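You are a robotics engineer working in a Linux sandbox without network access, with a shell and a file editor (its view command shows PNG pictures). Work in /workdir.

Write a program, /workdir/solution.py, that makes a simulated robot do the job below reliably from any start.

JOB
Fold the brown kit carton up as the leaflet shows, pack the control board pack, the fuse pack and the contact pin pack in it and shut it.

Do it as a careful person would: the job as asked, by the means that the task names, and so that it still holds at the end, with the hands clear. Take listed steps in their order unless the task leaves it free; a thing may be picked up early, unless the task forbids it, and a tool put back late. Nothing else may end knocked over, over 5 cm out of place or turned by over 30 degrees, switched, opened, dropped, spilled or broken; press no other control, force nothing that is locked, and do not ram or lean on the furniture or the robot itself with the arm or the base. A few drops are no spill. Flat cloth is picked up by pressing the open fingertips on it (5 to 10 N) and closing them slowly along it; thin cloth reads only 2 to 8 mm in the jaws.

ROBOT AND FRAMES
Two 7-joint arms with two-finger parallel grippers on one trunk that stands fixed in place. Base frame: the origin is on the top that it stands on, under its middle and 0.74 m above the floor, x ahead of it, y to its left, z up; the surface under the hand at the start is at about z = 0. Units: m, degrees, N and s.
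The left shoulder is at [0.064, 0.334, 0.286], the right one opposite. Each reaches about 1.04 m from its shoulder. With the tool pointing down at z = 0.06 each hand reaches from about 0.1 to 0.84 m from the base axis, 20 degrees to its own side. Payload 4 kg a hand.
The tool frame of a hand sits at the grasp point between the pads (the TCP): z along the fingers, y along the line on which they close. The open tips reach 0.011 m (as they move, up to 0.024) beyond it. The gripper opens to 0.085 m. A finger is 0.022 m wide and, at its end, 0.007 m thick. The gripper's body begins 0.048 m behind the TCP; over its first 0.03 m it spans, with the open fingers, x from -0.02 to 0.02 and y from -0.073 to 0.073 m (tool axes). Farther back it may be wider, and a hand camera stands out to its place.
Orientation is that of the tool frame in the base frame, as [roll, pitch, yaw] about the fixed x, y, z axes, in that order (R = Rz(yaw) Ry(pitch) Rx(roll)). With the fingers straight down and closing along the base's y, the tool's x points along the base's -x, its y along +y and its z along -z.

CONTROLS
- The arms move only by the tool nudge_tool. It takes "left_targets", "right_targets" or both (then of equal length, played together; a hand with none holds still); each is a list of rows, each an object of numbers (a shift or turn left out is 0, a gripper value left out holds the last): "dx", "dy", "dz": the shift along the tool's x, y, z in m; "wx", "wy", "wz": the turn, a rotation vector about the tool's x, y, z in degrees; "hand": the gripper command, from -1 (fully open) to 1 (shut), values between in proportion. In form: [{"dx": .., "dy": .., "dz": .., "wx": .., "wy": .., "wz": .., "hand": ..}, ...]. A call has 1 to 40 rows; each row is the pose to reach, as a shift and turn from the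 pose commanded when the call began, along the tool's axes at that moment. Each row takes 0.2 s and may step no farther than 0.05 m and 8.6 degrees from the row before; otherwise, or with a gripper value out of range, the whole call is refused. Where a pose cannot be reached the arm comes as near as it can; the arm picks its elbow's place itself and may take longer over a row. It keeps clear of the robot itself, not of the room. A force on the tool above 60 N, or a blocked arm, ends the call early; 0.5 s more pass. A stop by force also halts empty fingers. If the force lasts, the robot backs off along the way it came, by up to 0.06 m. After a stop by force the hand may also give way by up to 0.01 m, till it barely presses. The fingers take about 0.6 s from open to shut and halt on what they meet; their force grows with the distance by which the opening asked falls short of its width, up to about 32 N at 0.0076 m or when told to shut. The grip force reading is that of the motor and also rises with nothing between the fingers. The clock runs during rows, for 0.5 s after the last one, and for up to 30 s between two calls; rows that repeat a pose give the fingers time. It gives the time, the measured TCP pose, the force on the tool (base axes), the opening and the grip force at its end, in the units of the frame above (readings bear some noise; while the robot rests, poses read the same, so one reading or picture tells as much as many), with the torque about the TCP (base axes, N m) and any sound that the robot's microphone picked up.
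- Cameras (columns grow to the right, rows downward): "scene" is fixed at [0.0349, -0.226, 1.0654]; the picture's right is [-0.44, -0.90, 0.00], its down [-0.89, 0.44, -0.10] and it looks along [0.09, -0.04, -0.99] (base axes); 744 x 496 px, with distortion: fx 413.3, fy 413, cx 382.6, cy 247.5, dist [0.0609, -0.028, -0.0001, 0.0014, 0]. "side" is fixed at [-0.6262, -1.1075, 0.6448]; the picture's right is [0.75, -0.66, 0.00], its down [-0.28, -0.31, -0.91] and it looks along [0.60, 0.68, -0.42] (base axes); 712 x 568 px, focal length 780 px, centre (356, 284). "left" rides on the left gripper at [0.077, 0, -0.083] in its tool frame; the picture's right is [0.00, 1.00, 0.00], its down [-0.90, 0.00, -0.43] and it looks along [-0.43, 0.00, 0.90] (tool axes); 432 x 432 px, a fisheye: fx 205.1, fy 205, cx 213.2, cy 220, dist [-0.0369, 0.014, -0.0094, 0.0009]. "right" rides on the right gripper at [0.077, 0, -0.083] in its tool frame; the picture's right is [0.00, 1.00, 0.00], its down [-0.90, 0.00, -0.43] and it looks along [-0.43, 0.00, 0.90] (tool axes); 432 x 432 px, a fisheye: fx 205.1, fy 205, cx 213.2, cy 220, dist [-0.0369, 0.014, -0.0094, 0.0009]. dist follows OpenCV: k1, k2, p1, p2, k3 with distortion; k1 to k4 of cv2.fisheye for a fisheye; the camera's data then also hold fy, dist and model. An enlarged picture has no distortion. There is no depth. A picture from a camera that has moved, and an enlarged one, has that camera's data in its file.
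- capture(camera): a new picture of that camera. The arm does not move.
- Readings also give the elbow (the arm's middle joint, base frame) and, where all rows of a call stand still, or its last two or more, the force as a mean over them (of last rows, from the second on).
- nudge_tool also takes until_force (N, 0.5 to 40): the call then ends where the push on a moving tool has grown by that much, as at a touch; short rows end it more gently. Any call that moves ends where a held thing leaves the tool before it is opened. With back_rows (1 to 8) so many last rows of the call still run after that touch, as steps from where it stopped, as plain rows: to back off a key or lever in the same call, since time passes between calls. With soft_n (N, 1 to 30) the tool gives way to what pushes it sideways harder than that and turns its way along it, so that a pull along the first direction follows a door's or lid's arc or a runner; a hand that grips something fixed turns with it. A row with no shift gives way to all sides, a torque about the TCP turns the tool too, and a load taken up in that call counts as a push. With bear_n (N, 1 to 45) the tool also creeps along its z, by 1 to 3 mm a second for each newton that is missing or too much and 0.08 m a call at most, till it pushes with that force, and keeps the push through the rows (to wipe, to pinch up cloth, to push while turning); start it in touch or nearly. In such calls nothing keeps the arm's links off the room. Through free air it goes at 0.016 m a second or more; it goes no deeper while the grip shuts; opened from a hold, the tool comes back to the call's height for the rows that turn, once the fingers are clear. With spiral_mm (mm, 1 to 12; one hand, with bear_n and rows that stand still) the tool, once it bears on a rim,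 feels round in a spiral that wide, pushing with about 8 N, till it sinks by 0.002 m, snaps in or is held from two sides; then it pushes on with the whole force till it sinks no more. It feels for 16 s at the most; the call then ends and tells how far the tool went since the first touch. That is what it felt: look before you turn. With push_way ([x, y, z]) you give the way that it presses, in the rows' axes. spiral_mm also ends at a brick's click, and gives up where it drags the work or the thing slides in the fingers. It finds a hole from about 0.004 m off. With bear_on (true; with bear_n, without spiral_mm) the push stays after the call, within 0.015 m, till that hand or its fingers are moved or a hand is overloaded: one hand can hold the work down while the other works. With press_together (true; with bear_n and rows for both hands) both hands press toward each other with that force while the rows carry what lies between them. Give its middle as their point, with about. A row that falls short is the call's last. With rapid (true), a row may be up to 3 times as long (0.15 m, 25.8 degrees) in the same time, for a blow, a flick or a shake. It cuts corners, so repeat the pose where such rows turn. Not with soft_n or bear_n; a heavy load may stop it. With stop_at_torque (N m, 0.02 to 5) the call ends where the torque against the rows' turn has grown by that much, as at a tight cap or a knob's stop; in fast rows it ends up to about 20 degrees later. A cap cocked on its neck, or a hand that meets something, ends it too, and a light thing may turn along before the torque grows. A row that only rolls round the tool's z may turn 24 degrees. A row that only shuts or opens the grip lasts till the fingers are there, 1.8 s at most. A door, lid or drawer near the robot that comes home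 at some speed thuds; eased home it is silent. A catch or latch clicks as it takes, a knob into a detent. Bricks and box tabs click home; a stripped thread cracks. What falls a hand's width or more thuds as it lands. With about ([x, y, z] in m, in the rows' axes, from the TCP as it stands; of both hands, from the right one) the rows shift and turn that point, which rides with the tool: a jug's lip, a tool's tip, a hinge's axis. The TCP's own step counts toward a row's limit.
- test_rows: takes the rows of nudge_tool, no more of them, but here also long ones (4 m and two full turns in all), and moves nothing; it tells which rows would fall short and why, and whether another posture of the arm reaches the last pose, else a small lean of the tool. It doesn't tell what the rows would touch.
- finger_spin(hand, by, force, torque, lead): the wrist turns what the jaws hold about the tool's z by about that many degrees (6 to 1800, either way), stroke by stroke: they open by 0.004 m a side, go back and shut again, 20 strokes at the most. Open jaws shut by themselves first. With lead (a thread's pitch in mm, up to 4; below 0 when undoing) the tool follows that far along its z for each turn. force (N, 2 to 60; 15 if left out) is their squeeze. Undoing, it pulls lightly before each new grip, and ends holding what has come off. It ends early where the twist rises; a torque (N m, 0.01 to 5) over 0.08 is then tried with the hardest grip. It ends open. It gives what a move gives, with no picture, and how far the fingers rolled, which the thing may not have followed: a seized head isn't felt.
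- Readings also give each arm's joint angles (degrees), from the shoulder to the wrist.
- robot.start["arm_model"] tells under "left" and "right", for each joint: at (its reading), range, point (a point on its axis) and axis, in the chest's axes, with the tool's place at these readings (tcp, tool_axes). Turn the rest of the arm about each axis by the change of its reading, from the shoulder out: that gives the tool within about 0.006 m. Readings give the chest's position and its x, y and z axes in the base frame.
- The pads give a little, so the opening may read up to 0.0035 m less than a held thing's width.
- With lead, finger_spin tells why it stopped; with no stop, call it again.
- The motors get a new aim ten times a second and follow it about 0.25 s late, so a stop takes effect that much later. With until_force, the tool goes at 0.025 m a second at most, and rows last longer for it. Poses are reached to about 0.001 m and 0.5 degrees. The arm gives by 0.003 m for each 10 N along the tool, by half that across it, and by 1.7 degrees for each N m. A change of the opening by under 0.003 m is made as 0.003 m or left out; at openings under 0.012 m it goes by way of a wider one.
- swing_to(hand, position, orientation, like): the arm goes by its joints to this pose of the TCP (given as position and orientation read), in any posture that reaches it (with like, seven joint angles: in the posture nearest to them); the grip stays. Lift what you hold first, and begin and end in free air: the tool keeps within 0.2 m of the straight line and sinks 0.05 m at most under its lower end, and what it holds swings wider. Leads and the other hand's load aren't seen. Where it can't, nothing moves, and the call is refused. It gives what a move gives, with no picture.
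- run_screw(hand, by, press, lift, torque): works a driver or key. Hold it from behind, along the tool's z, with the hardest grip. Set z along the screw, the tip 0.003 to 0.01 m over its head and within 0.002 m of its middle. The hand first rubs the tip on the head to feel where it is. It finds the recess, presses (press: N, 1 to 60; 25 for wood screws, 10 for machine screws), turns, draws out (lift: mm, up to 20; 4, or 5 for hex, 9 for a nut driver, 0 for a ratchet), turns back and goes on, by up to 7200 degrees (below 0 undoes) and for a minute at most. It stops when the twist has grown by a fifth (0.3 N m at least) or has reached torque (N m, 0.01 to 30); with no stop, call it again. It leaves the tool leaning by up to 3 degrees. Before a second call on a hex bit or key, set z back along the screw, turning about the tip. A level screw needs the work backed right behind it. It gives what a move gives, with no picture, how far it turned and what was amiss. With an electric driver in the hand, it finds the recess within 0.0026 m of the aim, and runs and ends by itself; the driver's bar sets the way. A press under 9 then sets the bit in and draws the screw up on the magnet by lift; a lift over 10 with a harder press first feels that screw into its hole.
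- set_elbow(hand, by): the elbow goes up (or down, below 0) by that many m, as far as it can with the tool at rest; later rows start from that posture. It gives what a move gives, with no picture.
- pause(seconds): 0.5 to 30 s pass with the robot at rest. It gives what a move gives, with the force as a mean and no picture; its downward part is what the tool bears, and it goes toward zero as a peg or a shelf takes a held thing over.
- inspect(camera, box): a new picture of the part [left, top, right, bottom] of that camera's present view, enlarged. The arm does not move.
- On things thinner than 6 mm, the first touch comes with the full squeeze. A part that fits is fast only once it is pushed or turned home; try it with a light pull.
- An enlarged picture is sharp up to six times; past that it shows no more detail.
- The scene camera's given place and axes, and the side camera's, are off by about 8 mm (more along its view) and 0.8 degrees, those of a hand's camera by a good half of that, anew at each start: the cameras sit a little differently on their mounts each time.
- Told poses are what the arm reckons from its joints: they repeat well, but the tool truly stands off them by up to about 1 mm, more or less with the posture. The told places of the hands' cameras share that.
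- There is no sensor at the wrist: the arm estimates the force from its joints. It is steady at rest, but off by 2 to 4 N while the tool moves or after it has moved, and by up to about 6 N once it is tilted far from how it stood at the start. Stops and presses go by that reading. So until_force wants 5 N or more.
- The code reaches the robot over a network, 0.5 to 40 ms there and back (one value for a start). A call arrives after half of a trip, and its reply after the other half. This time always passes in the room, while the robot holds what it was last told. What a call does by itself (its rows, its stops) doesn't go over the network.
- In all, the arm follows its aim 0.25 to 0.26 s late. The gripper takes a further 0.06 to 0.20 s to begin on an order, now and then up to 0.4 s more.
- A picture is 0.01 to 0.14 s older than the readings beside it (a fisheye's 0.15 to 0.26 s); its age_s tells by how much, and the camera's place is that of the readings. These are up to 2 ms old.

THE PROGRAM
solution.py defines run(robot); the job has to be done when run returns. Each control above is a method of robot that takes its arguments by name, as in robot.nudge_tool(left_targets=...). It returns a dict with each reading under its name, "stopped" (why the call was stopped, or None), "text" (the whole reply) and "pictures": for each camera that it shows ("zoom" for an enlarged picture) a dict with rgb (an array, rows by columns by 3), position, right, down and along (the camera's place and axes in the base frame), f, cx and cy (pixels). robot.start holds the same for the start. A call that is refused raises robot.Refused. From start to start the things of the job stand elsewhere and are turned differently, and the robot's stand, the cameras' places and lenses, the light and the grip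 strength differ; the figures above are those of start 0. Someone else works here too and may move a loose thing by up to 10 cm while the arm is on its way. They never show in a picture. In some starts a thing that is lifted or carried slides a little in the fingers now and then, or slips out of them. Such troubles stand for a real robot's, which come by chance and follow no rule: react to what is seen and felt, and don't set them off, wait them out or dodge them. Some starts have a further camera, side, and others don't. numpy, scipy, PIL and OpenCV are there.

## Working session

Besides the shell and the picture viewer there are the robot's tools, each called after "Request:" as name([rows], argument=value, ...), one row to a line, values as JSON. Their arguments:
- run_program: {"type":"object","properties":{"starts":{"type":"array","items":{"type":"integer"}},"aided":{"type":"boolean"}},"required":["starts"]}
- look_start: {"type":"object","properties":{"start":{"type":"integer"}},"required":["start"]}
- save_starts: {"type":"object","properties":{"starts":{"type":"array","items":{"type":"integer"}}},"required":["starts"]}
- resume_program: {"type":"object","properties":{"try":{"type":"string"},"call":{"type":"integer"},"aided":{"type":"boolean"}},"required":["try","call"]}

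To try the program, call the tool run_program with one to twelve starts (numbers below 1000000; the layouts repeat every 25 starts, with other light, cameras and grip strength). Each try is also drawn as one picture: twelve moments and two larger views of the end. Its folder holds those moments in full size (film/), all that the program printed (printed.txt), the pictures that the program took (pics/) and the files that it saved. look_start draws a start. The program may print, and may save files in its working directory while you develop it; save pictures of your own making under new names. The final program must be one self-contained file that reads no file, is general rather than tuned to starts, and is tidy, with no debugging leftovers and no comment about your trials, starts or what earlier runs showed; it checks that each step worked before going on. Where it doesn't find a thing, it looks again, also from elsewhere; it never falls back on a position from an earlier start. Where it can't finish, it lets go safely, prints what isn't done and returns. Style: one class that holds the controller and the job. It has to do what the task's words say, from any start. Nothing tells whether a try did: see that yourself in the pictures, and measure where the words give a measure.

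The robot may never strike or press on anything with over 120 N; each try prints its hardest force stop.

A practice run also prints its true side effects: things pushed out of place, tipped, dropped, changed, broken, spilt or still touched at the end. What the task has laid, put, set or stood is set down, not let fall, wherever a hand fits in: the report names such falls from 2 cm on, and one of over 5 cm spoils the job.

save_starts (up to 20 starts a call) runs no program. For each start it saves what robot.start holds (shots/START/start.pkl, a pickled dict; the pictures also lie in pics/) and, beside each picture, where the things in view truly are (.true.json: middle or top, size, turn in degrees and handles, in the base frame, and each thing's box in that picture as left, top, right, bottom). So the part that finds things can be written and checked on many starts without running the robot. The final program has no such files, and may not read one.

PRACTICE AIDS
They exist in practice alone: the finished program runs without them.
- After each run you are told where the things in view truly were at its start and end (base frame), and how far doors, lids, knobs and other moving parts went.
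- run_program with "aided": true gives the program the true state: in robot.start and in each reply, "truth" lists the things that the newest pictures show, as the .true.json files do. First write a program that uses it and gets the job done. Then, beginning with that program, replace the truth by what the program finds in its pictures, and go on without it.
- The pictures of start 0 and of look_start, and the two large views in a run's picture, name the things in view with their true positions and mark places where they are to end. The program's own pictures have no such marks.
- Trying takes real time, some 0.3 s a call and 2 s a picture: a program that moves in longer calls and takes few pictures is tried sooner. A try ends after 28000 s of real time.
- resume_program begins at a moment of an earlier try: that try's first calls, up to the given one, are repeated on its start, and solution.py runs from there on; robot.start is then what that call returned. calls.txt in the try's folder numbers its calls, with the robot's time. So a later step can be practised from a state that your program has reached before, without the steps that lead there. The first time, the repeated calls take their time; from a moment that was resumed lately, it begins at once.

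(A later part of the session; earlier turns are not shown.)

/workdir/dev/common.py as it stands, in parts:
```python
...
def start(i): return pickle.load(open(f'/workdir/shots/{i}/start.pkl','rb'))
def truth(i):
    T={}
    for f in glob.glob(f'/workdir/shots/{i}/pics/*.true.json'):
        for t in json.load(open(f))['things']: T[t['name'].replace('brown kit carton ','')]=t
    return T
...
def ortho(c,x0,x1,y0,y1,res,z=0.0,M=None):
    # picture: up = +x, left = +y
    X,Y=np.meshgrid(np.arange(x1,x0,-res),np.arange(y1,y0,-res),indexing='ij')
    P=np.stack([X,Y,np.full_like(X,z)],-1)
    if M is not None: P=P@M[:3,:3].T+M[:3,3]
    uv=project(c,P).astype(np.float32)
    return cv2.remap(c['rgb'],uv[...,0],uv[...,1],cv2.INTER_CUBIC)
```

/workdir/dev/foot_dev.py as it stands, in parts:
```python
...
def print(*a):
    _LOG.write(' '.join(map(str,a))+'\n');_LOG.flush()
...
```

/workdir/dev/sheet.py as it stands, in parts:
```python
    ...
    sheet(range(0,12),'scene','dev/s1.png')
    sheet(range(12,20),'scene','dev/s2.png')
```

View /workdir/dev/s1.png

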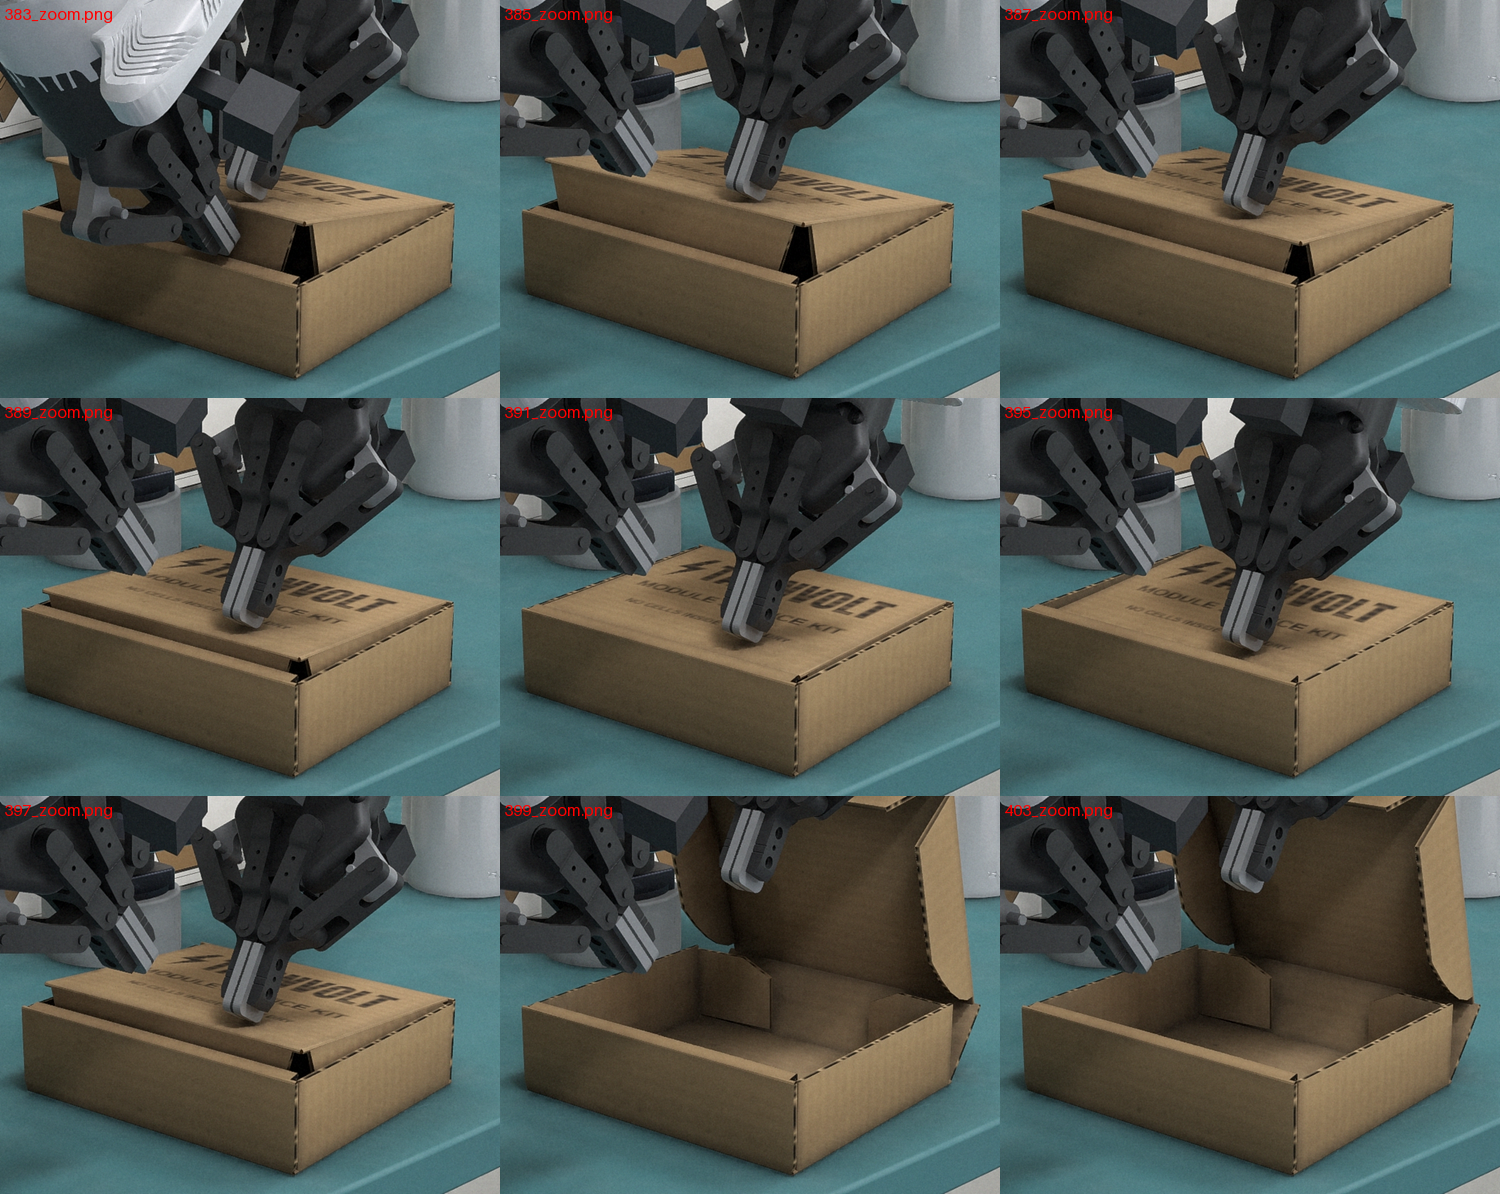

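```bash
cd /workdir
cat dev/common.py dev/fake.py; python3 - <<'E'
import sys; sys.path.insert(0,'/workdir/dev')
from common import *
for i in range(25):
    T=truth(i)
    T=T if isinstance(T,dict) else {t['name']:t for t in T}
    c=[t for n,t in T.items() if n=='brown kit carton'][0]
    s='%2d C(%.2f,%.2f,%d)'%(i,*c['centre'][:2],c['yaw'])
    for n,t in T.items():
        if 'carton' in n or 'size' not in t: continue
        s+=' %s(%.2f,%.2f,%d)'%(''.join(w[:2] for w in n.split()[:2]),*t['centre'][:2],t['yaw'])
    print(s)
print({n:t.get('size') for n,t in T.items() if 'carton' not in n})
E
```

```text
import json,pickle,glob,numpy as np,cv2
def start(i): return pickle.load(open(f'/workdir/shots/{i}/start.pkl','rb'))
def truth(i):
    T={}
    for f in glob.glob(f'/workdir/shots/{i}/pics/*.true.json'):
        for t in json.load(open(f))['things']: T[t['name'].replace('brown kit carton ','')]=t
    return T
def load(path):
    c=json.load(open(path+'.json')); c['rgb']=cv2.imread(path+'.png')[:,:,::-1].copy(); return c
def project(c,P):
    P=np.asarray(P,float); R=np.array([c['right'],c['down'],c['along']]); q=(P-np.array(c['position']))@R.T
    z=np.maximum(q[...,2],1e-6); x=q[...,0]/z; y=q[...,1]/z; d=c.get('dist')
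    if c.get('model')=='fisheye':
        r=np.hypot(q[...,0],q[...,1]); t=np.arctan2(r,q[...,2]); t2=t*t
        s=t*(1+t2*(d[0]+t2*(d[1]+t2*(d[2]+t2*d[3]))))/np.maximum(r,1e-9); x=q[...,0]*s; y=q[...,1]*s
    elif d is not None:
        r2=x*x+y*y; k=1+r2*(d[0]+r2*(d[1]+r2*d[4])); x,y=x*k+2*d[2]*x*y+d[3]*(r2+2*x*x),y*k+d[2]*(r2+2*y*y)+2*d[3]*x*y
    return np.stack([c['cx']+c['f']*x,c['cy']+c.get('fy',c['f'])*y],-1)
def ortho(c,x0,x1,y0,y1,res,z=0.0,M=None):
    # picture: up = +x, left = +y
    X,Y=np.meshgrid(np.arange(x1,x0,-res),np.arange(y1,y0,-res),indexing='ij')
    P=np.stack([X,Y,np.full_like(X,z)],-1)
    if M is not None: P=P@M[:3,:3].T+M[:3,3]
    uv=project(c,P).astype(np.float32)
    return cv2.remap(c['rgb'],uv[...,0],uv[...,1],cv2.INTER_CUBIC)
# offline stand-in: kinematics only, for checking the planner
import sys,os; sys.path.insert(0,'/workdir/dev'); os.chdir('/tmp')
from common import *
src=open('/workdir/solution.py').read(); G={}; exec(compile(src,'solution.py','exec'),G); globals().update({k:v for k,v in G.items() if k not in('print','project','run')})
import builtins; G['print']=builtins.print
class Fake:
    class Refused(Exception): pass
    def __init__(s,i):
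        s.start=start(i); s.T=truth(i); s.start['truth']=s.tr(); s.k=CartonPacker(s); s.q={h:s.k.joints(h) for h in HANDS}; s.cmd={h:s.k.aim[h].pose for h in HANDS}; s.w={h:.085 for h in HANDS}; s.t=0
    def tr(s): return [dict(t) for t in s.T.values()]
    def reply(s,text=''):
        r=dict(stopped=None,text=text,time=s.t,truth=s.tr(),pictures=s.start['pictures'])
        for h in HANDS:
            T=s.cmd[h].copy(); low=tip_of(Step(T,s.w[h]))[2]+tip_corner(T[:3,:3],-UP)[2]
            if low<-0.004: T[2,3]+=0.003-low
            r.update({h+'_position':T[:3,3].tolist(),h+'_orientation':Rotation.from_matrix(T[:3,:3]).as_euler('xyz',degrees=True).tolist(),h+'_force':[0,0,0],h+'_grip_width':s.w[h],h+'_joint angles':np.degrees(s.q[h]).round(1).tolist()})
        return r
    def nudge_tool(s,**a):
        text=''
        for h in HANDS:
            C=s.cmd[h]
            for r in a.get(h+'_targets',[]):
                T=C@frame(Rotation.from_rotvec([r['wx'],r['wy'],r['wz']],degrees=True).as_matrix(),[r['dx'],r['dy'],r['dz']])
                q,m=s.k.inverse(h,s.q[h][None],T[None],4); s.q[h]=q[0]; s.cmd[h]=T; s.w[h]=(1-r['hand'])/2*WIDE
                if m[0]>0.003: text='out of reach'; break
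        s.t+=0.5+0.2*max(len(a.get(h+'_targets',[])) for h in HANDS)
        return s.reply(text)
    def swing_to(s,hand,position,orientation,like):
        s.t+=0.7+np.abs(np.radians(like)-s.q[hand]).max(); s.q[hand]=np.radians(like); s.cmd[hand]=s.k.forward(hand,s.q[hand])[0]; return s.reply()
    def capture(s,**a): return s.reply()
    inspect=pause=capture
if __name__=='__main__':
    G['run'](Fake(int(sys.argv[1])))Traceback (most recent call last):
  File "<stdin>", line 10, in <module>
KeyError: 'centre'
```

```bash
cd /workdir; python3 - <<'E'
import sys; sys.path.insert(0,'/workdir/dev')
from common import *
for i in range(25):
    T=truth(i)
    c=T['brown kit carton']
    s='%2d C(%.2f,%.2f,%d)'%(i,*c['centre'][:2],c['yaw'])
    for n,t in T.items():
        if 'carton' in n or 'size' not in t or 'centre' not in t: continue
        s+=' %s(%.2f,%.2f,%d)'%(''.join(w[:2] for w in n.split()[:2]),*t['centre'][:2],t['yaw'])
    print(s)
print({n:t.get('size') for n,t in T.items() if 'carton' not in n})
from PIL import Image
ims=[]
for i in (10,8,20,11,2,4,5,7,16):
    c=start(i)['pictures']['scene']; o=ortho(c,-0.2,0.7,-0.8,0.8,0.0027); o=o.copy()
    cv2.putText(o,str(i),(5,25),0,0.8,(255,0,0),2)
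    for x in (0,.2,.4,.6): cv2.line(o,(0,int((0.7-x)/.0027)),(12,int((0.7-x)/.0027)),(255,255,0),1)
    ims.append(o)
Image.fromarray(np.vstack([np.hstack(ims[k:k+3]) for k in (0,3,6)])).save('dev/s2.png')
E
```

```text
 0 C(0.04,-0.16,162) cobo(0.08,-0.58,160) fupa(0.21,-0.62,-76) copi(0.18,0.04,-155) le(0.39,-0.33,-109) tadi(0.53,-0.73,-80) cl(0.46,0.23,-87)
 1 C(0.16,0.15,4) cobo(0.09,0.58,41) fupa(0.27,0.56,-89) copi(0.15,-0.26,-54)
 2 C(0.14,-0.15,174) cobo(0.08,-0.56,154) fupa(0.18,-0.59,45) copi(0.14,0.14,-156) le(0.43,-0.34,-94) cl(0.46,0.23,-87)
 3 C(0.08,0.16,-11) cobo(0.25,0.54,97) fupa(0.12,0.58,85) copi(0.22,-0.21,161)
 4 C(0.20,0.12,-168) cobo(0.17,-0.29,99) fupa(0.02,-0.16,-122) copi(0.19,0.46,101) le(0.47,0.19,-94) cl(0.46,0.63,-87) tadi(0.53,-0.33,-80)
 5 C(0.22,-0.13,-3) cobo(0.20,0.26,39) fupa(0.32,0.27,-61) copi(0.28,-0.44,5)
 6 C(0.15,-0.15,171) cobo(0.15,-0.67,-56) fupa(0.08,-0.55,-89) copi(0.10,0.18,-7) le(0.47,-0.23,-90) cl(0.46,0.23,-87)
 7 C(0.19,-0.02,-37) cobo(0.25,0.30,-21) fupa(0.08,0.20,-173) copi(0.25,-0.28,-34)
 8 C(0.10,-0.15,-174) cobo(0.27,-0.57,112) fupa(0.04,-0.64,-130) copi(0.23,0.12,93) le(0.39,-0.17,-77) tadi(0.53,-0.73,-80) cl(0.46,0.23,-87)
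 9 C(0.25,-0.14,1) cobo(0.27,0.28,76) fupa(0.08,0.14,-92) copi(0.25,-0.38,-10)
10 C(0.03,-0.14,-177) cobo(0.17,-0.57,13) fupa(-0.01,-0.60,-30) copi(0.00,0.18,-53) le(0.33,-0.13,-93) tadi(0.43,-0.73,-80) cl(0.36,0.23,-87)
11 C(0.15,-0.16,177) cobo(0.26,-0.60,170) fupa(0.10,-0.56,-22) copi(0.07,0.09,-2) le(0.38,-0.26,-92) cl(0.46,0.23,-87)
12 C(0.14,0.15,9) cobo(-0.01,0.59,-82) fupa(0.20,0.52,-4) copi(0.23,-0.23,-180)
13 C(0.08,-0.16,171) cobo(0.24,-0.56,-147) fupa(0.13,-0.72,-96) copi(0.17,0.13,113) le(0.48,-0.32,-87) tadi(0.53,-0.73,-80)
14 C(0.11,0.17,-14) cobo(0.10,0.69,-178) fupa(0.25,0.51,12) copi(0.28,0.03,92)
15 C(0.13,0.15,-4) cobo(-0.01,0.61,-58) fupa(0.20,0.65,156) copi(0.02,-0.12,-30)
16 C(0.23,-0.30,14) cobo(0.04,0.13,83) fupa(0.17,0.08,-9) copi(0.10,-0.64,123)
17 C(0.06,-0.16,-14) cobo(0.15,0.22,136) fupa(-0.00,0.25,-169) copi(0.21,-0.36,-15)
18 C(0.09,0.14,5) cobo(0.05,0.55,-45) fupa(0.19,0.54,-137) copi(0.08,-0.17,133)
19 C(0.05,-0.16,-163) cobo(-0.00,-0.60,-15) fupa(0.23,-0.62,3) copi(0.08,0.11,-160) le(0.40,-0.20,-102) tadi(0.53,-0.73,-80)
20 C(0.09,-0.15,176) cobo(0.28,-0.54,-115) fupa(0.12,-0.59,-72) copi(0.07,0.19,-36) le(0.35,-0.14,-83) tadi(0.48,-0.68,-80) cl(0.41,0.28,-87)
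21 C(0.14,-0.17,3) cobo(0.07,0.23,-89) fupa(0.29,0.15,168) copi(0.21,-0.43,177)
22 C(0.07,-0.16,-162) cobo(0.16,-0.56,-57) fupa(0.06,-0.56,-135) copi(0.02,0.20,-175) le(0.40,-0.15,-75) cl(0.46,0.23,-87) tadi(0.53,-0.73,-80)
23 C(0.18,0.12,26) cobo(0.06,0.55,-79) fupa(0.25,0.55,-168) copi(0.22,-0.19,-133)
24 C(0.27,-0.30,0) cobo(0.16,0.13,-17) fupa(0.28,0.15,-33) copi(0.19,-0.57,107)
{'control board pack': [0.085, 0.056, 0.02], 'inside': [0.156, 0.116], 'fuse pack': [0.06, 0.04, 0.018], 'contact pin pack': [0.065, 0.036, 0.018], 'right lid wing': None, 'right front ear': None, 'right back ear': None, 'inner wall': None, 'wall top': None, 'front wall': None, 'lid flap': None, 'lid': None, 'right side': None}
```

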